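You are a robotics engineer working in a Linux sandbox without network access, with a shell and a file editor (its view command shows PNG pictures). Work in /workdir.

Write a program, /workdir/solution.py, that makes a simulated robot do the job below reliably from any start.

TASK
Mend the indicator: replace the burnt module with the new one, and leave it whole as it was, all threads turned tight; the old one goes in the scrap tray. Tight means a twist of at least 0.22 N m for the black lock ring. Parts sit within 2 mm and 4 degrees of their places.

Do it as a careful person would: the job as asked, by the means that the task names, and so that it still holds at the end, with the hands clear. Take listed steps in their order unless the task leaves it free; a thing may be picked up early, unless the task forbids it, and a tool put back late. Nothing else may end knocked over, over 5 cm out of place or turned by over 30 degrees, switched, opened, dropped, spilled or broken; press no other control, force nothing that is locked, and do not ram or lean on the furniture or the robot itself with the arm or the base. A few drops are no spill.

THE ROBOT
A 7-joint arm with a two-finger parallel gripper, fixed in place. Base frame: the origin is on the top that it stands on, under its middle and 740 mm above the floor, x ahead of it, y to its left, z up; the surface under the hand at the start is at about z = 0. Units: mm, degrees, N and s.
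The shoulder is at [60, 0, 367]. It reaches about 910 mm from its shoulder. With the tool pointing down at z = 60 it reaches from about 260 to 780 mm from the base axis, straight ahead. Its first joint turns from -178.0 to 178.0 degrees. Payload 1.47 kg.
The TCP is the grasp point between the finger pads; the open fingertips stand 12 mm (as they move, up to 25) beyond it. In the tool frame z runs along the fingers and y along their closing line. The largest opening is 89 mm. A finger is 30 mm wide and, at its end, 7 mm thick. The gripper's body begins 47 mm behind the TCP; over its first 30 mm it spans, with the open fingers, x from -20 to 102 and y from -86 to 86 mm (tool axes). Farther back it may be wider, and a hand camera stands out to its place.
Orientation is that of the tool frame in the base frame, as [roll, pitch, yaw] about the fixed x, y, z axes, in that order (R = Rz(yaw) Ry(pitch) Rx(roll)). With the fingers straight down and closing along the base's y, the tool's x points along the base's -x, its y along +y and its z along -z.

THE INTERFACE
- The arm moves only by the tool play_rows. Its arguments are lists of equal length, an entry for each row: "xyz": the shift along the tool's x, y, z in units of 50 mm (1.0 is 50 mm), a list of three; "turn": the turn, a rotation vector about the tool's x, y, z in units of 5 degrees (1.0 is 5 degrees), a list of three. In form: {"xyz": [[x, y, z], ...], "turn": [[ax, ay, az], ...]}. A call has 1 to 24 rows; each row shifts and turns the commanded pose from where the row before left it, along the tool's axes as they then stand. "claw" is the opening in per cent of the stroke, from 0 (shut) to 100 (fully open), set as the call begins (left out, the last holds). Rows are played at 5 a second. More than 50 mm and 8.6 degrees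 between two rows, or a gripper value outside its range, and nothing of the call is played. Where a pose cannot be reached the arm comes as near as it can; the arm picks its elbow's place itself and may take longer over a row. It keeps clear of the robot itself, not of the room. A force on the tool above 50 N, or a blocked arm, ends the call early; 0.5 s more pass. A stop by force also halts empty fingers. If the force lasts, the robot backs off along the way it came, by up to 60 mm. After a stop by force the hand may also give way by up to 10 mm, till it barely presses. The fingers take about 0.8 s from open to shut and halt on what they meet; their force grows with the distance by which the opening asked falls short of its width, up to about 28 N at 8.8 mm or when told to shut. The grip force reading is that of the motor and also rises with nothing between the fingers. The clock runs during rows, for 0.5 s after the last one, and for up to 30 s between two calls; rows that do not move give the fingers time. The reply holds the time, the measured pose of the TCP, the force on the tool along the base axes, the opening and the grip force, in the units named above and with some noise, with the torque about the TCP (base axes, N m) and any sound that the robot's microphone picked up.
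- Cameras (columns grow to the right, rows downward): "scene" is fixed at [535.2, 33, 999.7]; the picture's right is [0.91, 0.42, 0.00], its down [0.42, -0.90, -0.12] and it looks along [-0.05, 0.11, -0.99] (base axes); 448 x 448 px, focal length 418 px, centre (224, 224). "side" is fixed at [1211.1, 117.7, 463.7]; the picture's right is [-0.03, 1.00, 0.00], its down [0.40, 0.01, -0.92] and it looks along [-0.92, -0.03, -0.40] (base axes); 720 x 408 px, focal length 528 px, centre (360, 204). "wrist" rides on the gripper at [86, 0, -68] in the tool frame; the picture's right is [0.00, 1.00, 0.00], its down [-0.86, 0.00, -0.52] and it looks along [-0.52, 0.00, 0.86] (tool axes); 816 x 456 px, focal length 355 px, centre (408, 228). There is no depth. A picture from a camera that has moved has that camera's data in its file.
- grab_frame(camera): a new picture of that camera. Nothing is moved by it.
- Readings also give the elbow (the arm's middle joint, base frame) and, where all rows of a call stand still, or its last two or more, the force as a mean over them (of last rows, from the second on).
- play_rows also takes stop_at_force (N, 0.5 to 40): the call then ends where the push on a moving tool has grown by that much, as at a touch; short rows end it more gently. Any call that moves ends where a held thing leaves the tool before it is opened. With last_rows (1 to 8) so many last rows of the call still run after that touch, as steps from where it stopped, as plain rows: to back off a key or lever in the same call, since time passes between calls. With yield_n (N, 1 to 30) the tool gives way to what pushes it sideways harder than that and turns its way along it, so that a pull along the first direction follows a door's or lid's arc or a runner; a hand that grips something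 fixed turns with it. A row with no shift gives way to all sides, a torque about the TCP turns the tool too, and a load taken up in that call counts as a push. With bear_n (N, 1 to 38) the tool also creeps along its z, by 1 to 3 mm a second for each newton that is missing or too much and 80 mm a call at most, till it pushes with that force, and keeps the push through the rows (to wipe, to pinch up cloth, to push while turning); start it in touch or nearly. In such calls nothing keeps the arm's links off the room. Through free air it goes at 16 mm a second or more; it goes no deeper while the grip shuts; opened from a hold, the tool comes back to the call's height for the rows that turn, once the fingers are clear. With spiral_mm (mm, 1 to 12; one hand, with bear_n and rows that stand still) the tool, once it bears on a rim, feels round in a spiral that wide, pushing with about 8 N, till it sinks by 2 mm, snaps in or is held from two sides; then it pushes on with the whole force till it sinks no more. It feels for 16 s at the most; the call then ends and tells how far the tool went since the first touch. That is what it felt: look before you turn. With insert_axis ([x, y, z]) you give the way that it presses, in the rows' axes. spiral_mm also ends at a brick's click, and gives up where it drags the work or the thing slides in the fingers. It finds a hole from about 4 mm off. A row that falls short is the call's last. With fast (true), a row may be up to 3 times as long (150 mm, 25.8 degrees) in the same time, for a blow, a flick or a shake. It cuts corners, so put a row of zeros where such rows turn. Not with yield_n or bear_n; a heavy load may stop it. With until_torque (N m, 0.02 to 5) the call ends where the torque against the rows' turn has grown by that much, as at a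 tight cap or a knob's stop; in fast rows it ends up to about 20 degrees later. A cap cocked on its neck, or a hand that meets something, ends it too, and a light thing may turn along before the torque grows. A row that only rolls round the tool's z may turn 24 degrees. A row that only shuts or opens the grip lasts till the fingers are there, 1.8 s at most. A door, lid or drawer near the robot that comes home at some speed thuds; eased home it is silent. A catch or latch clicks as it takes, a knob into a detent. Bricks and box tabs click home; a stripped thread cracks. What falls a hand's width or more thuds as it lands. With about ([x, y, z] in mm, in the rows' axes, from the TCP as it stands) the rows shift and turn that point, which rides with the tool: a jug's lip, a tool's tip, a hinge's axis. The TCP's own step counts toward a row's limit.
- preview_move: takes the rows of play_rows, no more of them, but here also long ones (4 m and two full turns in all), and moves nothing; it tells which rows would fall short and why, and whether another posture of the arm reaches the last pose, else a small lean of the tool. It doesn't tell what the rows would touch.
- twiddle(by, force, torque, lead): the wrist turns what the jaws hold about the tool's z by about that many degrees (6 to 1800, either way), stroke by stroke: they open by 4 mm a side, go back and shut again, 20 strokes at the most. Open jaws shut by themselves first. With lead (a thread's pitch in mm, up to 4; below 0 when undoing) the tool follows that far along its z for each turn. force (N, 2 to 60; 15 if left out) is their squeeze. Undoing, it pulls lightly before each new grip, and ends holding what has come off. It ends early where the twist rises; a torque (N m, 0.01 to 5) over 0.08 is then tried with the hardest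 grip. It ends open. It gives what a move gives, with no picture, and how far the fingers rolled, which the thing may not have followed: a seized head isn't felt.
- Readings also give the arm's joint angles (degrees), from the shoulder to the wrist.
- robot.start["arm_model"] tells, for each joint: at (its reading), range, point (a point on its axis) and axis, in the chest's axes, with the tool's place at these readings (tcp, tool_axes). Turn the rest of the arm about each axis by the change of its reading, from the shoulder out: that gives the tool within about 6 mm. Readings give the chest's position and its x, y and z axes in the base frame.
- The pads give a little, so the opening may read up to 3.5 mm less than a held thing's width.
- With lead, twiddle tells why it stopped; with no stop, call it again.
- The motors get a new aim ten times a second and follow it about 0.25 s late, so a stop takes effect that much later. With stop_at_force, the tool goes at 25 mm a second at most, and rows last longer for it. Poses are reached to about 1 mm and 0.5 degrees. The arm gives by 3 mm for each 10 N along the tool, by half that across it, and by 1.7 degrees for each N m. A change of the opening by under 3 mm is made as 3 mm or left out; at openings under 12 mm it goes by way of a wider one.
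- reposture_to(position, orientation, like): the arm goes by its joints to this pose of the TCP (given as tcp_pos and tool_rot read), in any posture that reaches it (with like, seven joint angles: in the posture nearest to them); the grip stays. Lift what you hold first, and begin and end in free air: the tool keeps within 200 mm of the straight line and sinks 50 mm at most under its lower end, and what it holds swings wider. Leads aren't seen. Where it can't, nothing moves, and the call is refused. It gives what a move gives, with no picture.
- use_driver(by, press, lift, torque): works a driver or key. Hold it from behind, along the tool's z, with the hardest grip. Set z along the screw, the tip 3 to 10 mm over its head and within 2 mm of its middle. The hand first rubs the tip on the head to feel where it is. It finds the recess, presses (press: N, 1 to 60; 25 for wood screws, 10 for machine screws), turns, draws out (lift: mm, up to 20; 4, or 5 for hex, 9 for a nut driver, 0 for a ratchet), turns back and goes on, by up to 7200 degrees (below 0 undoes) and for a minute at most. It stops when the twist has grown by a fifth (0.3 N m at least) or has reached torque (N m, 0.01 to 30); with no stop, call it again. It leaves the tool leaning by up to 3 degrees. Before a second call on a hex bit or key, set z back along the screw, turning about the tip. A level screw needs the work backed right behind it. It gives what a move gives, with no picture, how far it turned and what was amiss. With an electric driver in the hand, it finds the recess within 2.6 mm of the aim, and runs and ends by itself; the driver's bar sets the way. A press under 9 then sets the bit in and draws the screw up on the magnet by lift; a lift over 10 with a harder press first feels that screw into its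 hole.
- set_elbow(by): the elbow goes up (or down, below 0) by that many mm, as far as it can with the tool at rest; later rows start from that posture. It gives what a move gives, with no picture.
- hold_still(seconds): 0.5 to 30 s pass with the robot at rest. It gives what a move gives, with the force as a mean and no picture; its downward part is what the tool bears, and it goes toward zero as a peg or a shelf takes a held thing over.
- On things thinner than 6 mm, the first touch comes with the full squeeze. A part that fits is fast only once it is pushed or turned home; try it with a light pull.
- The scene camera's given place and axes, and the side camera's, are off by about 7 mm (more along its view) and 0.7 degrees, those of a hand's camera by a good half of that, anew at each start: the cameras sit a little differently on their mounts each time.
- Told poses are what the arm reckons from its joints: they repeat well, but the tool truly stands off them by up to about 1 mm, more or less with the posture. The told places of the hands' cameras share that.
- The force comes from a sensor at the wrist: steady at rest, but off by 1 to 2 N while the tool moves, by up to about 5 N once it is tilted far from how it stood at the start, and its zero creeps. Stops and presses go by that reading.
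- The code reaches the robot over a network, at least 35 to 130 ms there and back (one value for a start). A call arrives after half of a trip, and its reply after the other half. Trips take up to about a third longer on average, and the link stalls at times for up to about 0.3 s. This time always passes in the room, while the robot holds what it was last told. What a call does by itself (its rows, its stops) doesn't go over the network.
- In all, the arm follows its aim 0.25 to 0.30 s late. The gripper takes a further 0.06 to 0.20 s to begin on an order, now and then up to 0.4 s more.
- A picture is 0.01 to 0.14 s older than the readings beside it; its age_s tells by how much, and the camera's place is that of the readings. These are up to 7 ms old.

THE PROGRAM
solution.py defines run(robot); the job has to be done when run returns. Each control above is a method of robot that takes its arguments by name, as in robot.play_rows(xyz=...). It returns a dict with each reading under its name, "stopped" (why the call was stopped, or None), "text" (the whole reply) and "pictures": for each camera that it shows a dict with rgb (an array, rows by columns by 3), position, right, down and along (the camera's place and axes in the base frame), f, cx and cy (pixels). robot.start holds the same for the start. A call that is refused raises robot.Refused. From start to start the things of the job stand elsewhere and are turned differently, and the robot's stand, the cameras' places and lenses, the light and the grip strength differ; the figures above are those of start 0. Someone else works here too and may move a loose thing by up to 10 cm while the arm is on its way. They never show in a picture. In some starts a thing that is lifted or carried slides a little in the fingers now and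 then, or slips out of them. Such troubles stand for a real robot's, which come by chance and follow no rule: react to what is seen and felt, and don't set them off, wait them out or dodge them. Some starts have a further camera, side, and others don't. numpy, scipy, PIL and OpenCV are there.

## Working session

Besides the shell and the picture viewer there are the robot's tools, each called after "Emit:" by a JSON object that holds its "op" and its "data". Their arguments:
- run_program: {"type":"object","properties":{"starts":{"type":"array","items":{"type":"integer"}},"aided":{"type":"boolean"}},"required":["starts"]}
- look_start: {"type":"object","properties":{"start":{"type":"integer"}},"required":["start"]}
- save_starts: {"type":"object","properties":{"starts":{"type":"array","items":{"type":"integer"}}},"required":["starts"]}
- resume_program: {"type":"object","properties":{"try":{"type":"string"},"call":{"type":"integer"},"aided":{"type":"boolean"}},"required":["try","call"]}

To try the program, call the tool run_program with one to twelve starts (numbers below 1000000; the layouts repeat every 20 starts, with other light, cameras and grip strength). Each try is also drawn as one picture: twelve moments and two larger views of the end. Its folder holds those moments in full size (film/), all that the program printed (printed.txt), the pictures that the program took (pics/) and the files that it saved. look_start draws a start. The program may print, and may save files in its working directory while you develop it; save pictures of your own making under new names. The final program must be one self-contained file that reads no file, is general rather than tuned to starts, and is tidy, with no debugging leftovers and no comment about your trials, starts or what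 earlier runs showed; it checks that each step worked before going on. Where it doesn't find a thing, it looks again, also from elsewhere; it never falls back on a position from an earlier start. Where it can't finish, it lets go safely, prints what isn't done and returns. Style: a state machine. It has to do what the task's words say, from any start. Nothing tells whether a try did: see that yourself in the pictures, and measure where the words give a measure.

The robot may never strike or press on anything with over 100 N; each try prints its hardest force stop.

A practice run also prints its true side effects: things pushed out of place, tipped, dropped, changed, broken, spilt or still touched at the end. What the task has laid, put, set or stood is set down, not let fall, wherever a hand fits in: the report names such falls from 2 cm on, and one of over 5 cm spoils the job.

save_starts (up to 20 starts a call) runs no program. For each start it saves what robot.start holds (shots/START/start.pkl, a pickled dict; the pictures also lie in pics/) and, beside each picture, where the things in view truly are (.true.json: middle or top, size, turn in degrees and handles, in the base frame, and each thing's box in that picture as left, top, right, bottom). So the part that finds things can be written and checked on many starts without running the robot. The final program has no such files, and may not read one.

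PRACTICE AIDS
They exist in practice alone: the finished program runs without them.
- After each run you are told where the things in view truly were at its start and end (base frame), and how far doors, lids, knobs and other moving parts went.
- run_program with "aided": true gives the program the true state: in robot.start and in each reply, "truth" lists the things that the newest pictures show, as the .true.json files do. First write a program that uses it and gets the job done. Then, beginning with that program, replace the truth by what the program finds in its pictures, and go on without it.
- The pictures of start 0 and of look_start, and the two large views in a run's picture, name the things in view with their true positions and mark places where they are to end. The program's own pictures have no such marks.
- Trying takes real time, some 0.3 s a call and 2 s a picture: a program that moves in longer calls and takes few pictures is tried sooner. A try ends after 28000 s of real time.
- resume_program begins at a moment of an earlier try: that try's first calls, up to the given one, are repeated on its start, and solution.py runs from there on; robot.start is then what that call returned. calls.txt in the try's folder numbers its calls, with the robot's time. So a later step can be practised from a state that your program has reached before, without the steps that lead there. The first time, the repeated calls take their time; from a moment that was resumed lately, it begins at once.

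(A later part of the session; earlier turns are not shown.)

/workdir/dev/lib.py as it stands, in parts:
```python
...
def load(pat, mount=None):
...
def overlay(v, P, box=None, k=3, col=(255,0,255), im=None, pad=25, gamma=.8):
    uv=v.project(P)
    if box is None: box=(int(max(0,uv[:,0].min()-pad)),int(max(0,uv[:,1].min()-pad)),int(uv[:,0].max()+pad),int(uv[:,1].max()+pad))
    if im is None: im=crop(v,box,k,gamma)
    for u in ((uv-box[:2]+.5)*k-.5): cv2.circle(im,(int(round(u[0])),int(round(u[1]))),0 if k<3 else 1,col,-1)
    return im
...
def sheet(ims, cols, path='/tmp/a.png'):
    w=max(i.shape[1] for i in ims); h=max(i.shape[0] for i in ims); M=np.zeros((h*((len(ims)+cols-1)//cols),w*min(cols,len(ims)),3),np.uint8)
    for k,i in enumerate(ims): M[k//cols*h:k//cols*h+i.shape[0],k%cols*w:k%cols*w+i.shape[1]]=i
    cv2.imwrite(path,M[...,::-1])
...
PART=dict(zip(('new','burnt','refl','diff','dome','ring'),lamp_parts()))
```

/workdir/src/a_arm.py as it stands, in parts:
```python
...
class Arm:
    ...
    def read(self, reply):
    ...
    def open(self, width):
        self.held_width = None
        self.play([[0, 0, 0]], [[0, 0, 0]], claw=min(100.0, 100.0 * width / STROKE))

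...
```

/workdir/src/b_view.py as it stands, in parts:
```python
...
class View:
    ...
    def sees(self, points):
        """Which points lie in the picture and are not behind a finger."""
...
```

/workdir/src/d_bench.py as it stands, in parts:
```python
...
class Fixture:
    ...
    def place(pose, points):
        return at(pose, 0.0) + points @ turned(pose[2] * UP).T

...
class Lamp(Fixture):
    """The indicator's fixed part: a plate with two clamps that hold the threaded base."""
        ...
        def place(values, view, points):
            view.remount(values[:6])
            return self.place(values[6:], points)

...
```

```bash
cd /workdir && cat > dev/t1.py <<'E'
exec(open('/workdir/dev/lib.py').read())
for s,a,b in ((32,55,70),(31,48,66),(20,53,72)):
    print('==',s)
    for f in sorted(glob.glob(f'runs/021_start{s}/shot_*.pkl')):
        n=int(os.path.basename(f)[5:8])
        if a<=n<=b:
            d=pickle.load(open(f,'rb')); t=d['truth']
            print(n, os.path.basename(f)[9:-4], *[(k[:9], t[k]['centre'], t[k]['tilt']) for k in ('amber dome','white diffuser','reflector cup','new module') if k in t])
E
python3 dev/t1.py; python3 - <<'E'
import pickle,glob
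d=pickle.load(open(glob.glob('/workdir/runs/021_start32/shot_061*')[0],'rb'))
for k,v in d['truth'].items(): print(k,v)
E
```

```text
== 32
55 locate_diffuser ('amber dom', [520.0, -280.0, 21.0], 0) ('white dif', [517.0, -120.0, 70.0], 0) ('reflector', [517.0, -120.0, 56.0], 0) ('new modul', [515.0, -120.0, 51.0], 0)
56 locate_diffuser ('amber dom', [520.0, -280.0, 21.0], 0) ('white dif', [517.0, -120.0, 70.0], 0) ('reflector', [517.0, -120.0, 56.0], 0) ('new modul', [515.0, -120.0, 51.0], 0)
57 locate_dome ('amber dom', [520.0, -280.0, 21.0], 0) ('reflector', [517.0, -120.0, 56.0], 0) ('new modul', [515.0, -120.0, 51.0], 0)
58 locate_dome ('amber dom', [520.0, -280.0, 21.0], 0) ('white dif', [517.0, -120.0, 70.0], 0) ('reflector', [517.0, -120.0, 56.0], 0) ('new modul', [515.0, -120.0, 51.0], 0)
59 pick_dome ('amber dom', [520.0, -280.0, 21.0], 0) ('new modul', [515.0, -120.0, 51.0], 0)
60 seat_dome ('amber dom', [517.0, -120.0, 111.0], 0) ('white dif', [517.0, -120.0, 70.0], 0) ('reflector', [517.0, -120.0, 56.0], 0) ('new modul', [515.0, -120.0, 51.0], 0)
61 seat_dome ('amber dom', [517.0, -120.0, 111.0], 0) ('reflector', [517.0, -120.0, 56.0], 0) ('new modul', [515.0, -120.0, 51.0], 0)
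62 seat_dome ('amber dom', [516.0, -119.0, 111.0], 0) ('reflector', [516.0, -120.0, 56.0], 0) ('new modul', [515.0, -120.0, 51.0], 0)
63 seat_dome ('amber dom', [517.0, -120.0, 111.0], 0) ('reflector', [517.0, -121.0, 56.0], 0) ('new modul', [515.0, -120.0, 51.0], 0)
64 seat_dome ('amber dom', [516.0, -120.0, 111.0], 0) ('reflector', [516.0, -121.0, 56.0], 0) ('new modul', [515.0, -120.0, 51.0], 0)
65 seat_dome ('amber dom', [516.0, -119.0, 111.0], 0) ('reflector', [516.0, -120.0, 56.0], 0) ('new modul', [515.0, -120.0, 51.0], 0)
66 seat_dome ('amber dom', [516.0, -120.0, 111.0], 0) ('reflector', [516.0, -121.0, 56.0], 0) ('new modul', [515.0, -120.0, 51.0], 0)
67 seat_dome ('amber dom', [518.0, -120.0, 111.0], 0) ('reflector', [516.0, -121.0, 56.0], 0) ('new modul', [515.0, -120.0, 51.0], 0)
68 park_dome ('amber dom', [521.0, -280.0, 77.0], 0) ('reflector', [515.0, -120.0, 56.0], 0) ('new modul', [515.0, -120.0, 51.0], 0)
69 locate_dome ('amber dom', [520.0, -279.0, 21.0], 0) ('new modul', [515.0, -120.0, 51.0], 0)
70 locate_dome ('amber dom', [520.0, -279.0, 21.0], 0) ('reflector', [515.0, -120.0, 56.0], 0) ('new modul', [515.0, -120.0, 51.0], 0)
== 31
48 locate_diffuser ('amber dom', [591.0, 49.0, 21.0], 0) ('white dif', [450.0, -30.0, 70.0], 0) ('reflector', [450.0, -31.0, 56.0], 0) ('new modul', [450.0, -30.0, 51.0], 0)
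49 locate_diffuser ('amber dom', [591.0, 49.0, 21.0], 0) ('white dif', [450.0, -30.0, 70.0], 0) ('reflector', [450.0, -31.0, 56.0], 0) ('new modul', [450.0, -30.0, 51.0], 0)
50 locate_dome ('amber dom', [591.0, 49.0, 21.0], 0) ('reflector', [450.0, -31.0, 56.0], 0) ('new modul', [450.0, -30.0, 51.0], 0)
51 locate_dome ('amber dom', [591.0, 49.0, 21.0], 0) ('new modul', [450.0, -30.0, 51.0], 0)
52 pick_dome ('amber dom', [591.0, 49.0, 21.0], 0) ('new modul', [450.0, -30.0, 51.0], 0)
53 seat_dome ('amber dom', [451.0, -29.0, 111.0], 0) ('white dif', [450.0, -30.0, 70.0], 0) ('reflector', [450.0, -31.0, 56.0], 0) ('new modul', [450.0, -30.0, 51.0], 0)
54 seat_dome ('amber dom', [450.0, -29.0, 113.0], 2) ('reflector', [451.0, -30.0, 56.0], 0) ('new modul', [450.0, -30.0, 51.0], 0)
55 seat_dome ('amber dom', [450.0, -30.0, 113.0], 2) ('reflector', [451.0, -31.0, 56.0], 0) ('new modul', [450.0, -30.0, 51.0], 0)
56 seat_dome ('amber dom', [450.0, -29.0, 113.0], 2) ('reflector', [451.0, -30.0, 56.0], 0) ('new modul', [450.0, -30.0, 51.0], 0)
57 seat_dome ('amber dom', [450.0, -29.0, 113.0], 2) ('reflector', [451.0, -31.0, 56.0], 0) ('new modul', [450.0, -30.0, 51.0], 0)
58 seat_dome ('amber dom', [450.0, -29.0, 113.0], 1) ('reflector', [450.0, -30.0, 56.0], 0) ('new modul', [450.0, -30.0, 51.0], 0)
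59 seat_dome ('amber dom', [449.0, -30.0, 113.0], 1) ('reflector', [450.0, -31.0, 56.0], 0) ('new modul', [450.0, -30.0, 51.0], 0)
60 seat_dome ('amber dom', [452.0, -29.0, 113.0], 0) ('reflector', [451.0, -31.0, 56.0], 0) ('new modul', [450.0, -30.0, 51.0], 0)
61 park_dome ('amber dom', [562.0, 88.0, 78.0], 0) ('reflector', [450.0, -31.0, 56.0], 0) ('new modul', [450.0, -30.0, 51.0], 0)
62 locate_dome ('amber dom', [561.0, 88.0, 21.0], 0) ('reflector', [450.0, -31.0, 56.0], 0) ('new modul', [450.0, -30.0, 51.0], 0)
63 locate_dome ('amber dom', [561.0, 88.0, 21.0], 0) ('reflector', [450.0, -31.0, 56.0], 0) ('new modul', [450.0, -30.0, 51.0], 0)
64 pick_dome ('amber dom', [561.0, 88.0, 21.0], 0) ('reflector', [450.0, -31.0, 56.0], 0) ('new modul', [450.0, -30.0, 51.0], 0)
65 seat_dome ('amber dom', [449.0, -29.0, 111.0], 0) ('white dif', [561.0, 88.0, 8.0], 0) ('reflector', [450.0, -31.0, 56.0], 0) ('new modul', [450.0, -30.0, 51.0], 0)
66 locate_dome ('amber dom', [450.0, -30.0, 65.0], 0) ('white dif', [561.0, 88.0, 8.0], 0) ('new modul', [450.0, -30.0, 51.0], 0)
== 20
53 locate_diffuser ('amber dom', [488.0, -112.0, 21.0], 0) ('white dif', [450.0, 70.0, 70.0], 0) ('reflector', [450.0, 70.0, 56.0], 0) ('new modul', [451.0, 70.0, 51.0], 0)
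54 locate_diffuser ('amber dom', [488.0, -112.0, 21.0], 0) ('white dif', [450.0, 70.0, 70.0], 0) ('reflector', [450.0, 70.0, 56.0], 0) ('new modul', [451.0, 70.0, 51.0], 0)
55 locate_dome ('amber dom', [488.0, -112.0, 21.0], 0) ('new modul', [451.0, 70.0, 51.0], 0)
56 locate_dome ('amber dom', [488.0, -112.0, 21.0], 0) ('new modul', [451.0, 70.0, 51.0], 0)
57 pick_dome ('amber dom', [488.0, -111.0, 21.0], 0) ('new modul', [451.0, 70.0, 51.0], 0)
58 park_dome ('amber dom', [469.0, -59.0, 76.0], 1) ('white dif', [450.0, 70.0, 70.0], 0) ('reflector', [450.0, 70.0, 56.0], 0) ('new modul', [451.0, 70.0, 51.0], 0)
59 locate_dome ('amber dom', [471.0, -60.0, 21.0], 0) ('new modul', [451.0, 70.0, 51.0], 0)
60 locate_dome ('amber dom', [471.0, -60.0, 21.0], 0) ('white dif', [450.0, 70.0, 70.0], 0) ('reflector', [450.0, 70.0, 56.0], 0) ('new modul', [451.0, 70.0, 51.0], 0)
61 pick_dome ('amber dom', [471.0, -60.0, 21.0], 0) ('new modul', [451.0, 70.0, 51.0], 0)
62 seat_dome ('amber dom', [451.0, 70.0, 111.0], 0) ('white dif', [450.0, 70.0, 70.0], 0) ('reflector', [450.0, 70.0, 56.0], 0) ('new modul', [451.0, 70.0, 51.0], 0)
63 seat_dome ('amber dom', [452.0, 70.0, 113.0], 2) ('white dif', [451.0, 70.0, 70.0], 0) ('reflector', [451.0, 70.0, 56.0], 0) ('new modul', [451.0, 70.0, 51.0], 0)
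64 seat_dome ('amber dom', [452.0, 70.0, 114.0], 1) ('white dif', [451.0, 70.0, 70.0], 0) ('reflector', [451.0, 70.0, 56.0], 0) ('new modul', [451.0, 70.0, 51.0], 0)
65 seat_dome ('amber dom', [453.0, 70.0, 113.0], 1) ('white dif', [451.0, 70.0, 70.0], 0) ('reflector', [451.0, 70.0, 56.0], 0) ('new modul', [451.0, 70.0, 51.0], 0)
66 seat_dome ('amber dom', [452.0, 70.0, 113.0], 1) ('new modul', [451.0, 70.0, 51.0], 0)
67 seat_dome ('amber dom', [451.0, 71.0, 113.0], 0) ('white dif', [450.0, 70.0, 70.0], 0) ('reflector', [450.0, 70.0, 56.0], 0) ('new modul', [451.0, 70.0, 51.0], 0)
68 seat_dome ('amber dom', [452.0, 70.0, 113.0], 0) ('white dif', [450.0, 70.0, 70.0], 0) ('reflector', [450.0, 70.0, 56.0], 0) ('new modul', [451.0, 70.0, 51.0], 0)
69 seat_dome ('amber dom', [453.0, 71.0, 113.0], 0) ('white dif', [451.0, 70.0, 70.0], 0) ('reflector', [451.0, 70.0, 56.0], 0) ('new modul', [451.0, 70.0, 51.0], 0)
70 locate_dome ('amber dom', [451.0, 70.0, 65.0], 0) ('new modul', [451.0, 70.0, 51.0], 0)
71 locate_dome ('amber dom', [451.0, 70.0, 65.0], 0) ('new modul', [451.0, 70.0, 51.0], 0)
72 locate_lockring ('amber dom', [451.0, 70.0, 65.0], 0) ('new modul', [451.0, 70.0, 51.0], 0)
new module {'name': 'new module', 'centre': [515.0, -120.0, 51.0], 'size': [22.0, 22.0, 14.0], 'yaw': -113.0, 'tilt': 0, 'foot_top_z': [44.0, 58.0]}
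reflector cup {'name': 'reflector cup', 'centre': [517.0, -120.0, 56.0], 'size': [35.0, 35.0, 24.0], 'yaw': -46.0, 'tilt': 0, 'foot_top_z': [44.0, 68.0]}
amber dome {'name': 'amber dome', 'centre': [517.0, -120.0, 111.0], 'size': [49.0, 49.0, 43.0], 'yaw': -45.0, 'tilt': 0, 'foot_top_z': [90.0, 133.0]}
black lock ring {'name': 'black lock ring', 'centre': [420.0, -210.0, 8.0], 'size': [58.0, 58.0, 16.0], 'yaw': 99.0, 'tilt': 0, 'foot_top_z': [0.0, 16.0]}
scrap {'name': 'scrap', 'top': [735.0, -212.0, 4.0], 'size': [104.0, 94.0], 'yaw': -45.0}
scrap tray {'name': 'scrap tray', 'centre': [735.0, -212.0, 10.0], 'size': [110.0, 100.0, 20.0], 'yaw': -45.0, 'tilt': 0, 'foot_top_z': [0.0, 20.0]}
leaflet {'name': 'leaflet', 'centre': [789.0, 1.0, 133.0], 'size': [420.0, 193.0, 265.0], 'yaw': -37.0, 'tilt': 0, 'foot_top_z': [0.0, 265.0]}
spares tray {'name': 'spares tray', 'centre': [471.0, 158.0, 10.0], 'size': [110.0, 100.0, 20.0], 'yaw': -61.0, 'tilt': 0, 'foot_top_z': [0.0, 20.0]}
```

```bash
cd /workdir && cat > dev/t2.py <<'E'
import re,glob,numpy as np,collections
np.set_printoptions(precision=2,suppress=True)
D=collections.defaultdict(list)
for f in sorted(glob.glob('runs/02[01]_start*/printed.txt')):
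    part=None
    for l in open(f):
        m=re.search(r'SEAT (\w+)',l)
        if m: part=m.group(1)
        m=re.search(r'feel (\S+) (\w+).* p (\S+) .*foot (\S+) off \[ *(\S+) +(\S+) *\]',l)
        if m: D[part].append((f[5:16],float(m.group(4)),float(m.group(5)),float(m.group(6)),float(m.group(3))))
for p,v in D.items():
    a=np.array([x[1:] for x in v]); seat={'newmodule':44,'reflector':44,'diffuser':62,'dome':44,'lockring':40}[p]
    ok=a[:,0]<seat+1.5
    print(p,'ok',ok.sum(),a[ok].mean(0),a[ok].std(0),'miss',(~ok).sum(),a[~ok].mean(0) if (~ok).any() else '')
    if p in('newmodule','reflector','diffuser','lockring'): 
        for x in v: 
            if p=='newmodule' or x[1]>seat+1.5: print('   ',x)
E
python3 dev/t2.py; grep -h "measure" runs/021_start*/printed.txt | awk '{print $3,$4}' | sort | uniq -c | sort -rn | head -3; for p in dome diffuser reflector "burnt" "new"; do echo == $p; grep -h "measure $p" runs/021_start*/printed.txt | cut -c1-200; done
```

```text
newmodule ok 15 [44.06 -0.29 -0.07  0.48] [0.39 0.35 0.27 1.44] miss 36 [47.03  0.23  0.08  2.16]
    ('020_start21', 46.2, -0.09, 0.35, 0.4)
    ('020_start21', 43.9, -0.35, 0.37, 0.3)
    ('020_start25', 46.8, 0.39, -0.49, 0.4)
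    ('020_start25', 43.9, -0.1, -0.15, 0.2)
    ('020_start37', 46.3, -0.26, 0.62, -0.1)
    ('020_start37', 45.9, -0.11, 0.05, -0.0)
    ('020_start37', 46.7, 0.14, -0.08, -0.1)
    ('020_start37', 43.8, -0.46, 0.12, -0.1)
    ('020_start39', 47.1, 0.9, -0.66, 1.7)
    ('020_start39', 50.1, 0.26, 0.27, 1.4)
    ('020_start39', 46.2, 1.16, -0.33, 1.3)
    ('020_start39', 50.1, -1.34, 0.07, 1.4)
    ('020_start39', 46.3, 1.26, -0.53, 1.4)
    ('020_start39', 50.1, -1.6, 0.14, 1.7)
    ('020_start39', 46.0, 0.77, 0.13, 2.3)
    ('020_start39', 49.2, 0.27, -0.47, 2.3)
    ('020_start39', 47.7, 1.03, 0.22, 5.5)
    ('020_start39', 49.5, -0.32, 0.01, 5.6)
    ('020_start39', 46.6, 1.25, 0.37, 5.0)
    ('020_start39', 47.9, -0.16, 0.49, 5.7)
    ('020_start39', 46.1, -0.17, 0.82, -0.3)
    ('020_start39', 46.8, 0.13, 0.49, -0.5)
    ('020_start39', 47.3, 0.37, 0.24, -0.3)
    ('020_start39', 44.2, -0.63, 0.24, -0.3)
    ('021_start20', 47.2, 0.3, -0.0, -0.2)
    ('021_start20', 46.9, 0.14, 0.06, 0.2)
    ('021_start20', 47.3, 0.53, 0.3, 0.3)
    ('021_start20', 43.9, -0.69, -0.33, -0.0)
    ('021_start22', 43.8, -0.06, -0.32, -0.0)
    ('021_start26', 44.2, 0.24, -0.18, 0.1)
    ('021_start27', 43.8, -0.05, 0.24, -0.1)
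    ('021_start28', 44.0, 0.23, -0.01, 0.5)
    ('021_start29', 46.2, 0.19, -0.32, 0.2)
    ('021_start29', 46.1, -0.03, -0.1, 0.2)
    ('021_start29', 47.4, 0.86, -0.12, 0.2)
    ('021_start29', 44.1, -0.25, 0.13, 0.2)
    ('021_start31', 44.0, -0.72, -0.15, -0.2)
    ('021_start32', 46.3, 0.19, -0.02, 6.0)
    ('021_start32', 45.5, -0.15, -0.3, 5.7)
    ('021_start32', 47.6, 0.94, 0.55, 5.9)
    ('021_start32', 45.6, -0.05, -0.24, 6.0)
    ('021_start32', 45.9, -0.31, 0.24, 6.1)
    ('021_start32', 45.5, -0.28, -0.07, 5.8)
    ('021_start32', 47.7, 1.56, 0.65, 6.1)
    ('021_start32', 45.4, -0.88, -0.54, 5.8)
    ('021_start33', 44.0, -0.27, 0.07, 0.1)
    ('021_start36', 45.9, -0.22, 0.17, -0.1)
    ('021_start36', 45.5, -0.38, 0.3, 0.2)
    ('021_start36', 47.5, 1.06, 0.14, 0.3)
    ('021_start36', 43.7, -0.5, 0.01, 0.4)
    ('021_start43', 44.2, 0.21, -0.55, 0.3)
reflector ok 14 [43.89  0.3   0.02 -0.02] [0.16 0.27 0.41 0.27] miss 0 
diffuser ok 14 [61.81  0.29 -0.2   0.04] [0.12 0.27 0.26 0.26] miss 0 
dome ok 14 [43.98  0.28 -0.01  0.41] [0.5  0.57 0.25 1.  ] miss 23 [68.2   0.21  0.09  1.83]
lockring ok 14 [40.26 -0.3  -0.03 -0.08] [0.35 0.38 0.17 0.25] miss 0 
     24 burnt module
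     13 new module
     13 lock ring
== dome
 163.6   measure dome [450.47  69.3   65.5 ] d [-0.15 -0.15 -0.  ] tcp [450.   69.3  83.2] h 10.2 p 0.3 w 41.2 #13 T ([450.0, 70.0, 65.0], 'tilt', 0, 'yaw', 180.0)
 517.5   measure dome [ 488.   -112.02   21.5 ] d [0.2  0.62 0.  ] tcp [ 488.7 -109.6   38.2] h 75.0 p -9.9 w 42.0 #57 T ([488.0, -111.0, 21.0], 'tilt', 0, 'yaw', 161.0)
 574.8   measure dome [471.12 -60.61  21.5 ] d [-0.06 -0.12 -0.  ] tcp [470.7 -60.4  38.6] h -7.9 p 0.1 w 41.7 #61 T ([471.0, -60.0, 21.0], 'tilt', 0, 'yaw', 75.0)
 208.1   measure dome [450.13 -30.98  65.5 ] d [-0.37 -0.12  0.  ] tcp [450.3 -30.9  82.5] h -4.5 p -0.2 w 41.6 #13 T ([450.0, -30.0, 65.0], 'tilt', 0, 'yaw', 180.0)
 529.7   measure dome [ 449.98 -148.85   21.5 ] d [-0.12 -0.25  0.  ] tcp [ 450.4 -148.5   38.5] h 7.5 p -0.2 w 41.6 #52 T ([450.0, -148.0, 21.0], 'tilt', 0, 'yaw', -167.0)
 154.2   measure dome [549.16 120.79  65.5 ] d [0.19 0.18 0.  ] tcp [549.2 120.7  82.8] h 14.0 p 0.1 w 41.6 #13 T ([550.0, 120.0, 65.0], 'tilt', 0, 'yaw', 180.0)
 434.5   measure dome [550.28 -10.06  21.5 ] d [-0.03  0.11  0.  ] tcp [550.5 -10.2  39.1] h -1.3 p 0.1 w 41.6 #52 T ([551.0, -11.0, 21.0], 'tilt', 0, 'yaw', 165.0)
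 154.5   measure dome [500.02 119.08  65.5 ] d [-0.8 -0.2 -0. ] tcp [500.7 119.4  82.9] h 15.3 p 0.3 w 41.6 #12 T ([500.0, 119.0, 65.0], 'tilt', 0, 'yaw', 180.0)
 454.0   measure dome [589.49 249.36  21.5 ] d [ 0.16 -0.27 -0.  ] tcp [589.3 249.5  38.3] h 25.5 p -0.4 w 41.6 #50 T ([589.0, 249.0, 21.0], 'tilt', 0, 'yaw', 175.0)
 152.5   measure dome [448.75  70.27  65.5 ] d [-0.42  0.04  0.  ] tcp [449.4  70.3  83.1] h 10.1 p 0.1 w 41.3 #13 T ([450.0, 70.0, 65.0], 'tilt', 0, 'yaw', 180.0)
 440.9   measure dome [559.8  189.73  21.5 ] d [-0.17  0.11 -0.  ] tcp [560.  189.7  38.2] h -8.7 p 0.2 w 41.3 #52 T ([561.0, 189.0, 21.0], 'tilt', 0, 'yaw', 161.0)
 151.0   measure dome [280.06 450.48  65.5 ] d [-0.04  0.5  -0.  ] tcp [279.9 449.5  82.1] h 64.2 p -0.1 w 42.1 #13 T ([280.0, 450.0, 65.0], 'tilt', 0, 'yaw', -90.0)
 469.8   measure dome [159.44 559.09  21.5 ] d [-0.56 -0.43 -0.  ] tcp [159.8 559.2  38.3] h 53.9 p -0.0 w 42.1 #55 T ([159.0, 559.0, 21.0], 'tilt', 0, 'yaw', -100.0)
 208.9   measure dome [449.6  -29.84  65.5 ] d [-0.06 -0.37 -0.  ] tcp [450.3 -29.5  82.9] h -4.4 p 0.2 w 41.5 #13 T ([450.0, -30.0, 65.0], 'tilt', 0, 'yaw', 180.0)
 542.1   measure dome [590.41  49.67  21.5 ] d [-0.61 -0.15 -0.  ] tcp [590.9  49.9  38. ] h -19.8 p 0.1 w 41.5 #52 T ([591.0, 49.0, 21.0], 'tilt', 0, 'yaw', 165.0)
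 648.0   measure dome [560.52  89.37  21.5 ] d [-0.39 -0.22 -0.  ] tcp [560.6  89.7  39.1] h -19.7 p 0.3 w 41.5 #64 T ([561.0, 88.0, 21.0], 'tilt', 0, 'yaw', 164.0)
 206.6   measure dome [ 515.8  -119.75   65.5 ] d [-0.4   0.05 -0.  ] tcp [ 515.9 -119.9   82.6] h -15.0 p -0.1 w 41.6 #13 T ([516.0, -120.0, 65.0], 'tilt', 0, 'yaw', -45.0)
 703.3   measure dome [ 519.73 -280.51   21.5 ] d [-0.36  0.09 -0.  ] tcp [ 520.1 -280.6   39. ] h -31.4 p 0.1 w 41.6 #59 T ([520.0, -280.0, 21.0], 'tilt', 0, 'yaw', -62.0)
 821.1   measure dome [ 520.31 -279.32   21.5 ] d [-0.15 -0.02 -0.  ] tcp [ 520.2 -279.1   38.6] h -31.0 p 0.1 w 41.2 #71 T ([521.0, -279.0, 21.0], 'tilt', 0, 'yaw', -63.0)
 194.7   measure dome [ 499.23 -229.85   65.5 ] d [-0.48  0.17 -0.  ] tcp [ 499.8 -230.    82.3] h -27.5 p -0.0 w 41.6 #13 T ([500.0, -230.0, 65.0], 'tilt', 0, 'yaw', 180.0)
 558.9   measure dome [ 479.47 -360.24   21.5 ] d [-0.16 -0.14 -0.  ] tcp [ 479.8 -360.    38.9] h 20.5 p 0.2 w 41.6 #56 T ([480.0, -360.0, 21.0], 'tilt', 0, 'yaw', -132.0)
 212.4   measure dome [550.6  19.5  65.5] d [ 0.19 -0.06 -0.  ] tcp [550.6  19.6  82.5] h 2.4 p 0.2 w 42.0 #13 T ([550.0, 20.0, 65.0], 'tilt', 0, 'yaw', 180.0)
 627.0   measure dome [440.51 141.18  21.5 ] d [-0.22  0.08 -0.  ] tcp [440.8 141.   38.1] h -10.2 p -0.2 w 42.0 #59 T ([440.0, 141.0, 21.0], 'tilt', 0, 'yaw', 167.0)
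 200.0   measure dome [549.83  69.78  65.5 ] d [-0.   -0.25  0.  ] tcp [549.9  70.   82.4] h 8.2 p 0.1 w 41.6 #13 T ([549.0, 70.0, 65.0], 'tilt', 0, 'yaw', 180.0)
 532.8   measure dome [499.85 -59.74  21.5 ] d [ 0.05 -0.23 -0.  ] tcp [499.5 -59.6  38.8] h 52.3 p 0.3 w 41.6 #52 T ([500.0, -59.0, 21.0], 'tilt', 0, 'yaw', -136.0)
 225.4   measure dome [349.92 -79.84  65.5 ] d [ 0.14 -0.15 -0.  ] tcp [349.8 -79.6  82.5] h -15.5 p 0.1 w 41.5 #13 T ([351.0, -80.0, 65.0], 'tilt', 0, 'yaw', 180.0)
== diffuser
 241.5   measure diffuser [450.9   70.31  69.85] d [ 0.43  0.01 -0.  ] tcp [450.3  70.2  89.5] h 10.1 p 0.1 w 35.3 #19 T ([450.0, 70.0, 70.0], 'tilt', 0, 'yaw', 180.0)
 476.0   measure diffuser [559.48 190.7    7.85] d [ 0.14  0.1  -0.  ] tcp [559.5 190.7  27.8] h 21.0 p 0.1 w 35.3 #51 T ([559.0, 191.0, 8.0], 'tilt', 0, 'yaw', -170.0)
 259.1   measure diffuser [450.6  -31.02  69.85] d [ 0.09 -0.19 -0.  ] tcp [450.5 -30.9  90.1] h -4.2 p -0.0 w 35.6 #17 T ([450.0, -31.0, 70.0], 'tilt', 0, 'yaw', -180.0)
 479.6   measure diffuser [ 559.57 -149.71    7.85] d [-0.51 -0.08  0.  ] tcp [ 559.9 -149.5   27.8] h -16.7 p -0.1 w 35.6 #46 T ([560.0, -149.0, 8.0], 'tilt', 0, 'yaw', 168.0)
 188.0   measure diffuser [548.74 121.13  69.85] d [-0.16  0.23 -0.  ] tcp [548.9 120.9  89.5] h 13.9 p -0.0 w 35.2 #17 T ([550.0, 120.0, 70.0], 'tilt', 0, 'yaw', -180.0)
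 394.7   measure diffuser [440.47 239.59   7.85] d [-0.16  0.2   0.  ] tcp [440.5 239.3  27.6] h 32.4 p -0.0 w 35.2 #46 T ([442.0, 239.0, 8.0], 'tilt', 0, 'yaw', -161.0)
 182.9   measure diffuser [500.72 119.49  69.85] d [-0.02 -0.09 -0.  ] tcp [500.9 119.6  90. ] h 15.5 p -0.1 w 35.5 #15 T ([500.0, 119.0, 70.0], 'tilt', 0, 'yaw', -180.0)
 409.7   measure diffuser [638.88 170.44   7.85] d [-0.27 -0.03 -0.  ] tcp [639.2 170.4  28.4] h 0.9 p -0.0 w 35.2 #44 T ([639.0, 170.0, 8.0], 'tilt', 0, 'yaw', 167.0)
 188.9   measure diffuser [449.4   70.32  69.85] d [ 0.21  0.24 -0.  ] tcp [449.1  70.1  89.8] h 9.9 p 0.1 w 35.3 #17 T ([450.0, 70.0, 70.0], 'tilt', 0, 'yaw', 180.0)
 400.1   measure diffuser [459.78 -49.43   7.85] d [-0.15  0.14  0.  ] tcp [460.  -49.5  27.8] h 21.2 p 0.1 w 35.3 #46 T ([461.0, -50.0, 8.0], 'tilt', 0, 'yaw', -169.0)
 185.8   measure diffuser [280.06 449.95  69.85] d [-0.1   0.01 -0.  ] tcp [280.2 449.9  90.5] h 63.8 p 0.1 w 35.6 #17 T ([280.0, 450.0, 70.0], 'tilt', 0, 'yaw', -90.0)
 426.6   measure diffuser [290.11 329.68   7.85] d [ 0.08  0.17 -0.  ] tcp [290.1 329.5  27.9] h 23.5 p 0.1 w 35.6 #49 T ([290.0, 330.0, 8.0], 'tilt', 0, 'yaw', -127.0)
 246.1   measure diffuser [449.62 -29.44  69.85] d [-0.06 -0.35 -0.  ] tcp [449.4 -29.1  90.7] h -4.4 p 0.2 w 35.7 #17 T ([450.0, -30.0, 70.0], 'tilt', 0, 'yaw', 180.0)
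 500.4   measure diffuser [549.64 159.34   7.85] d [-0.71 -0.11 -0.  ] tcp [550.6 159.4  28.5] h -19.9 p -0.0 w 35.7 #46 T ([551.0, 158.0, 8.0], 'tilt', 0, 'yaw', 165.0)
 247.4   measure diffuser [ 516.07 -120.     69.85] d [-0.1  -0.11 -0.  ] tcp [ 516.2 -119.9   90. ] h -14.7 p -0.0 w 35.2 #17 T ([517.0, -120.0, 71.0], 'tilt', 0, 'yaw', -45.0)
 657.0   measure diffuser [ 600.88 -229.78    7.85] d [ 0.23 -0.13 -0.  ] tcp [ 600.5 -229.6   28.3] h -5.6 p -0.0 w 35.6 #53 T ([601.0, -229.0, 8.0], 'tilt', 0, 'yaw', -36.0)
 248.6   measure diffuser [ 499.83 -230.39   69.85] d [ 0.24 -0.14 -0.  ] tcp [ 500.  -230.5   89.4] h -27.5 p 0.2 w 35.6 #17 T ([500.0, -230.0, 70.0], 'tilt', 0, 'yaw', -180.0)
 510.1   measure diffuser [ 640.11 -150.3     7.85] d [-0.19  0.   -0.  ] tcp [ 640.1 -150.4   27.9] h -14.5 p -0.4 w 35.6 #50 T ([641.0, -150.0, 8.0], 'tilt', 0, 'yaw', -167.0)
 257.3   measure diffuser [550.79  19.98  69.85] d [ 0.39  0.07 -0.  ] tcp [550.1  19.9  89.2] h 2.3 p 0.3 w 35.5 #17 T ([550.0, 20.0, 70.0], 'tilt', 0, 'yaw', 180.0)
 580.3   measure diffuser [639.98 129.18   7.85] d [ 0.19  0.01 -0.  ] tcp [639.5 129.3  27.7] h -10.3 p 0.4 w 35.5 #53 T ([639.0, 129.0, 8.0], 'tilt', 0, 'yaw', 167.0)
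 254.7   measure diffuser [550.06  69.92  69.85] d [ 0.23 -0.11  0.  ] tcp [550.1  70.   90.2] h 8.4 p 0.1 w 35.2 #17 T ([550.0, 70.0, 70.0], 'tilt', 0, 'yaw', 177.0)
 490.6   measure diffuser [590.49 -40.08   7.85] d [ 0.27 -0.19 -0.  ] tcp [590.4 -39.9  27.7] h -5.1 p 0.1 w 35.2 #46 T ([590.0, -40.0, 8.0], 'tilt', 0, 'yaw', 164.0)
 261.9   measure diffuser [349.79 -80.28  69.85] d [ 0.16 -0.06 -0.  ] tcp [349.7 -80.2  90. ] h -15.7 p -0.1 w 35.5 #17 T ([350.0, -80.0, 70.0], 'tilt', 0, 'yaw', 180.0)
== reflector
 280.4   measure reflector [450.33  70.07  56.  ] d [-0.26  0.46 -0.  ] tcp [450.7  69.6  74.9] h 10.0 p 0.1 w 34.7 #23 T ([450.0, 70.0, 56.0], 'tilt', 0, 'yaw', 180.0)
 433.4   measure reflector [459.75 -29.73  12.  ] d [-0.08  0.05 -0.  ] tcp [459.7 -29.7  31. ] h -19.2 p -0.1 w 35.3 #45 T ([459.0, -30.0, 12.0], 'tilt', 0, 'yaw', 165.0)
 296.6   measure reflector [450.59 -30.02  56.  ] d [-0.   -0.18  0.  ] tcp [450.5 -29.9  74.8] h -4.6 p -0.0 w 35.1 #21 T ([451.0, -30.0, 56.0], 'tilt', 0, 'yaw', -180.0)
 431.9   measure reflector [569.94  89.49  12.  ] d [-0.46 -0.03  0.  ] tcp [570.9  89.6  32.1] h 9.7 p -0.4 w 35.1 #40 T ([570.0, 90.0, 12.0], 'tilt', 0, 'yaw', -165.0)
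 224.4   measure reflector [548.44 120.28  56.  ] d [-0.63  0.05  0.  ] tcp [548.8 120.1  75. ] h 13.9 p 0.1 w 34.8 #21 T ([550.0, 120.0, 56.0], 'tilt', 0, 'yaw', -180.0)
 349.6   measure reflector [460.76  10.06  12.  ] d [-0.58 -0.01  0.  ] tcp [461.   10.2  31.8] h 1.1 p -0.3 w 34.8 #40 T ([462.0, 9.0, 12.0], 'tilt', 0, 'yaw', 168.0)
 220.2   measure reflector [500.35 119.99  56.  ] d [-0.24 -0.12 -0.  ] tcp [500.6 120.1  74.7] h 15.1 p -0.3 w 35.2 #19 T ([500.0, 120.0, 56.0], 'tilt', 0, 'yaw', -180.0)
 359.1   measure reflector [400.01 211.62  12.  ] d [-0.36 -0.06  0.  ] tcp [400.1 211.6  31.8] h 0.9 p -0.1 w 34.9 #38 T ([400.0, 211.0, 12.0], 'tilt', 0, 'yaw', 167.0)
 225.4   measure reflector [448.8   70.96  56.  ] d [-0.26  0.13  0.  ] tcp [449.6  70.9  75.5] h 10.4 p 0.1 w 34.6 #21 T ([450.0, 70.0, 56.0], 'tilt', 0, 'yaw', 180.0)
 355.6   measure reflector [639.49 129.66  12.  ] d [-0.59 -0.02  0.  ] tcp [640.2 129.7  31.4] h 12.6 p -0.1 w 34.6 #40 T ([641.0, 129.0, 12.0], 'tilt', 0, 'yaw', -179.0)
 219.9   measure reflector [280.16 449.7   56.  ] d [ 0.23 -0.36  0.  ] tcp [279.9 450.   75.4] h 63.9 p -0.3 w 35.1 #21 T ([280.0, 450.0, 56.0], 'tilt', 0, 'yaw', -90.0)
 386.8   measure reflector [179.45 371.01  12.  ] d [-0.16  0.14 -0.  ] tcp [179.4 370.8  31.1] h 53.5 p -0.3 w 35.1 #43 T ([179.0, 371.0, 12.0], 'tilt', 0, 'yaw', -100.0)
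 282.8   measure reflector [449.23 -29.15  56.  ] d [-0.44  0.16 -0.  ] tcp [449.6 -29.3  75.1] h -4.0 p 0.1 w 35.1 #21 T ([449.0, -30.0, 56.0], 'tilt', 0, 'yaw', -180.0)
 454.6   measure reflector [449.23 209.41  12.  ] d [-0.34  0.36 -0.  ] tcp [449.8 209.   30.5] h -19.4 p -0.1 w 35.1 #40 T ([450.0, 208.0, 12.0], 'tilt', 0, 'yaw', 165.0)
 283.0   measure reflector [ 516.29 -120.33   56.  ] d [ 0.24 -0.   -0.  ] tcp [ 516.1 -120.3   74.8] h -15.0 p 0.1 w 35.2 #21 T ([516.0, -120.0, 56.0], 'tilt', 0, 'yaw', -45.0)
 613.6   measure reflector [409.34 -38.42  12.  ] d [-0.28 -0.11 -0.  ] tcp [409.4 -38.3  31. ] h -5.2 p 0.4 w 35.2 #47 T ([410.0, -38.0, 12.0], 'tilt', 0, 'yaw', -33.0)
 287.9   measure reflector [ 499.7  -230.06   56.  ] d [ 0.03  0.04 -0.  ] tcp [ 499.9 -230.3   74.5] h -27.5 p 0.1 w 35.1 #21 T ([500.0, -230.0, 56.0], 'tilt', 0, 'yaw', -180.0)
 464.5   measure reflector [ 619.72 -220.6    12.  ] d [-0.05  0.03 -0.  ] tcp [ 620.  -220.9   31.1] h -33.5 p 0.1 w 35.1 #44 T ([620.0, -221.0, 12.0], 'tilt', 0, 'yaw', 174.0)
 298.3   measure reflector [550.05  19.66  56.  ] d [-0.36  0.13 -0.  ] tcp [550.5  19.6  74.3] h 2.4 p -0.1 w 35.3 #21 T ([550.0, 19.0, 56.0], 'tilt', 0, 'yaw', 180.0)
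 533.8   measure reflector [550.09 -90.04  12.  ] d [-0.04 -0.13  0.  ] tcp [550.1 -89.9  31.7] h 79.9 p 0.1 w 35.3 #47 T ([550.0, -90.0, 12.0], 'tilt', 0, 'yaw', -103.0)
 297.4   measure reflector [549.54  69.34  56.  ] d [-0.37 -0.15 -0.  ] tcp [550.   69.5  75.4] h 8.5 p 0.1 w 34.8 #21 T ([550.0, 70.0, 56.0], 'tilt', 0, 'yaw', 180.0)
 445.1   measure reflector [440.56 190.56  12.  ] d [-0.04  0.13 -0.  ] tcp [440.9 190.6  30.9] h 26.6 p 0.4 w 34.8 #40 T ([441.0, 191.0, 12.0], 'tilt', 0, 'yaw', -162.0)
 312.8   measure reflector [349.32 -79.7   56.  ] d [-0.42  0.13  0.  ] tcp [350.2 -80.   74.6] h -15.4 p -0.3 w 35.3 #21 T ([350.0, -80.0, 56.0], 'tilt', 0, 'yaw', 180.0)
== burnt
 312.4   measure burnt module [450.69  69.76  50.7 ] d [ 0.14 -0.09 -0.  ] tcp [450.8  69.9  75.2] h 10.2 p -0.1 w 35.6 #27 T ([450.0, 70.0, 51.0], 'tilt', 0, 'yaw', 180.0)
 315.0   measure burnt module [450.66  70.06  50.7 ] d [ 0.11  0.22 -0.  ] tcp [450.8  69.8  75.2] h 10.2 p -0.2 w 21.6 #28 T ([450.0, 70.0, 51.0], 'tilt', 0, 'yaw', 180.0)
 333.3   measure burnt module [449.83 -30.76  50.7 ] d [-0.71 -0.28  0.  ] tcp [450.4 -30.2  76. ] h -4.6 p -0.4 w 35.6 #25 T ([450.0, -30.0, 51.0], 'tilt', 0, 'yaw', 180.0)
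 335.8   measure burnt module [449.83 -30.31  50.7 ] d [-0.74 -0.19  0.  ] tcp [450.4 -30.1  76.1] h -4.6 p -0.4 w 22.1 #26 T ([450.0, -30.0, 51.0], 'tilt', 0, 'yaw', -180.0)
 258.1   measure burnt module [548.29 120.41  50.7 ] d [-0.65 -0.35  0.  ] tcp [548.5 121.   75.8] h 14.2 p -0.1 w 36.0 #25 T ([550.0, 120.0, 51.0], 'tilt', 0, 'yaw', -180.0)
 260.4   measure burnt module [547.86 120.56  50.7 ] d [-1.08 -0.19  0.  ] tcp [548.3 120.6  75.5] h 14.2 p 0.1 w 21.6 #26 T ([550.0, 120.0, 51.0], 'tilt', 0, 'yaw', -180.0)
 254.4   measure burnt module [500.2 119.9  50.7] d [-0.4 -0.2  0. ] tcp [500.7 120.   75.8] h 15.6 p 0.2 w 35.5 #23 T ([500.0, 120.0, 51.0], 'tilt', 0, 'yaw', 180.0)
 257.1   measure burnt module [500.29 119.73  50.7 ] d [-0.31 -0.34  0.  ] tcp [500.7 120.   75.8] h 15.6 p 0.2 w 21.8 #24 T ([500.0, 120.0, 51.0], 'tilt', 0, 'yaw', 180.0)
 262.1   measure burnt module [448.8   70.25  50.7 ] d [-0.32 -0.24  0.  ] tcp [449.7  70.9  75.4] h 10.4 p -0.1 w 36.4 #25 T ([450.0, 70.0, 51.0], 'tilt', 0, 'yaw', 180.0)
 264.5   measure burnt module [448.52  71.03  50.7 ] d [-0.54  0.2   0.  ] tcp [449.7  70.9  75.4] h 10.4 p -0.1 w 21.7 #26 T ([450.0, 70.0, 51.0], 'tilt', 0, 'yaw', 180.0)
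 257.4   measure burnt module [279.95 449.98  50.7 ] d [ 0.05 -0.09 -0.  ] tcp [280.4 449.7  75.1] h 64.2 p -0.0 w 35.6 #25 T ([280.0, 450.0, 51.0], 'tilt', 0, 'yaw', -90.0)
 259.7   measure burnt module [280.35 449.9   50.7 ] d [-0.26  0.17 -0.  ] tcp [280.4 449.8  75.1] h 64.2 p -0.0 w 22.1 #26 T ([280.0, 450.0, 51.0], 'tilt', 0, 'yaw', -90.0)
 317.5   measure burnt module [449.74 -29.53  50.7 ] d [ 0.08 -0.14 -0.  ] tcp [449.7 -29.   75.3] h -4.3 p -0.2 w 36.5 #25 T ([450.0, -30.0, 51.0], 'tilt', 0, 'yaw', 180.0)
 320.0   measure burnt module [449.75 -29.36  50.7 ] d [ 0.06 -0.37 -0.  ] tcp [449.6 -28.9  75.2] h -4.3 p 0.1 w 22.0 #26 T ([450.0, -30.0, 51.0], 'tilt', 0, 'yaw', -180.0)
 359.2   measure burnt module [ 516.28 -120.51   50.7 ] d [ 0.21 -0.25 -0.  ] tcp [ 516.2 -119.9   75.9] h -14.9 p 0.3 w 35.6 #25 T ([516.0, -120.0, 51.0], 'tilt', 0, 'yaw', -45.0)
 362.0   measure burnt module [ 516.41 -120.31   50.7 ] d [ 0.27 -0.33 -0.  ] tcp [ 516.2 -119.9   75.9] h -14.9 p 0.3 w 21.6 #26 T ([516.0, -120.0, 51.0], 'tilt', 0, 'yaw', -45.0)
 320.1   measure burnt module [ 499.13 -229.82   50.7 ] d [-0.59  0.17  0.  ] tcp [ 499.4 -229.9   76.3] h -27.3 p -0.0 w 36.5 #25 T ([500.0, -230.0, 51.0], 'tilt', 0, 'yaw', 180.0)
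 322.6   measure burnt module [ 499.09 -229.85   50.7 ] d [-0.63  0.16  0.  ] tcp [ 499.4 -229.9   76.3] h -27.3 p -0.0 w 21.9 #26 T ([500.0, -230.0, 51.0], 'tilt', 0, 'yaw', -180.0)
 351.5   measure burnt module [550.28  19.63  50.7 ] d [-0.12 -0.25  0.  ] tcp [550.9  19.8  75.9] h 2.2 p -0.1 w 36.0 #25 T ([550.0, 20.0, 51.0], 'tilt', 0, 'yaw', 180.0)
 354.1   measure burnt module [550.23  19.81  50.7 ] d [-0.18  0.12  0.  ] tcp [550.9  19.8  75.9] h 2.2 p -0.1 w 22.1 #26 T ([550.0, 20.0, 51.0], 'tilt', 0, 'yaw', 180.0)
 336.7   measure burnt module [549.75  69.5   50.7 ] d [-0.15 -0.08  0.  ] tcp [550.   69.3  75.6] h 7.8 p -0.0 w 36.1 #25 T ([550.0, 70.0, 51.0], 'tilt', 0, 'yaw', 180.0)
 339.2   measure burnt module [549.84  69.07  50.7 ] d [-0.11 -0.08  0.  ] tcp [550.   69.3  75.5] h 7.8 p -0.0 w 21.6 #26 T ([550.0, 69.0, 51.0], 'tilt', 0, 'yaw', 180.0)
 359.4   measure burnt module [348.98 -79.71  50.7 ] d [-0.71  0.32  0.  ] tcp [349.9 -79.7  75.5] h -15.8 p 0.1 w 36.0 #25 T ([350.0, -80.0, 51.0], 'tilt', 0, 'yaw', 180.0)
 362.0   measure burnt module [348.89 -80.7   50.7 ] d [-0.58  0.1   0.  ] tcp [350.  -80.9  75.3] h -15.8 p 0.1 w 21.6 #26 T ([350.0, -81.0, 51.0], 'tilt', 0, 'yaw', 180.0)
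== new
 372.3   measure new module [681.98  66.11  10.7 ] d [-0.74 -0.01 -0.  ] tcp [682.9  66.2  34.9] h 6.2 p 0.1 w 22.1 #36 T ([682.0, 66.0, 11.0], 'tilt', 0, 'yaw', -154.0)
 389.8   measure new module [676.99 -21.65  10.7 ] d [-0.57 -0.2   0.  ] tcp [677.5 -21.4  36.1] h -1.9 p 0.1 w 22.1 #34 T ([678.0, -21.0, 11.0], 'tilt', 0, 'yaw', -158.0)
 311.1   measure new module [730.35   2.08  10.7 ] d [-1.17  0.4   0.  ] tcp [731.5   1.9  35.8] h 0.1 p 0.1 w 22.0 #34 T ([732.0, 1.0, 11.0], 'tilt', 0, 'yaw', 162.0)
 317.4   measure new module [691.24  61.32  10.7 ] d [-0.66 -0.27 -0.  ] tcp [692.1  61.7  35.4] h 5.8 p -0.1 w 22.1 #32 T ([692.0, 61.0, 11.0], 'tilt', 0, 'yaw', -172.0)
 311.4   measure new module [592.91  10.14  10.7 ] d [-0.69  0.19 -0.  ] tcp [593.5   9.9  35.7] h 0.8 p 0.2 w 21.7 #34 T ([594.0, 9.0, 11.0], 'tilt', 0, 'yaw', 150.0)
 323.4   measure new module [322.45 639.55  10.7 ] d [-0.65 -1.15  0.  ] tcp [323.  640.7  35.6] h 67.7 p 0.1 w 22.1 #34 T ([323.0, 640.0, 11.0], 'tilt', 0, 'yaw', -112.0)
 409.4   measure new module [625.33 -99.47  10.7 ] d [ 0.2  -0.37 -0.  ] tcp [624.5 -99.1  35.2] h 5.0 p -0.1 w 21.5 #34 T ([626.0, -100.0, 11.0], 'tilt', 0, 'yaw', 154.0)
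 518.4   measure new module [471.19 157.27  10.7 ] d [ 0.21 -0.03 -0.  ] tcp [470.4 157.1  35.8] h 35.6 p 0.1 w 21.6 #34 T ([471.0, 158.0, 11.0], 'tilt', 0, 'yaw', -61.0)
 383.6   measure new module [ 668.32 -338.09   10.7 ] d [-0.3  -0.07 -0.  ] tcp [ 664.1 -338.1   35.1] h 1.0 p 9.6 w 21.9 #34 T ([669.0, -338.0, 11.0], 'tilt', 0, 'yaw', 177.0)
 422.5   measure new module [611.08 -49.31   6.7 ] d [-0.66  0.25 -0.  ] tcp [611.5 -49.5  31.7] h -33.4 p -0.0 w 21.9 #38 T ([612.0, -50.0, 7.0], 'tilt', 0, 'yaw', 143.0)
 435.2   measure new module [757.34 -44.36  10.7 ] d [-0.83  0.07 -0.  ] tcp [754.  -44.2  36. ] h -3.8 p 10.0 w 22.1 #34 T ([758.0, -45.0, 11.0], 'tilt', 0, 'yaw', -162.0)
 473.1   measure new module [679.94  49.2    6.7 ] d [-1.04  0.19  0.  ] tcp [681.   49.1  31.9] h -7.5 p 0.1 w 21.6 #38 T ([680.0, 49.0, 7.0], 'tilt', 0, 'yaw', -173.0)
 394.0   measure new module [731.52  12.5   10.7 ] d [-0.49 -0.18 -0.  ] tcp [731.6  12.8  35. ] h 0.7 p 0.1 w 22.0 #34 T ([732.0, 13.0, 11.0], 'tilt', 0, 'yaw', -179.0)
```

```bash
cd /workdir && cat > dev/t3.py <<'E'
exec(open('/workdir/dev/lib.py').read())
ims=[]
for s in (32,26):
  for pat in ('seat_new','seat_refl','seat_diff','seat_dome','seat_lock'):
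    v=load(sorted(glob.glob(f'runs/021_start{s}/shot_*{pat}*.pkl'))[0])[0]
    L=Lamp(PART['dome']); L.pose=v.d['lamp']
    P=L.place(L.pose,L.plate[0]); P=P[v.sees(P)]
    ims.append(overlay(v,P,(150,0,666,456),1))
sheet(ims,4)
E
python3 dev/t3.py
```

```text
(no output)
```

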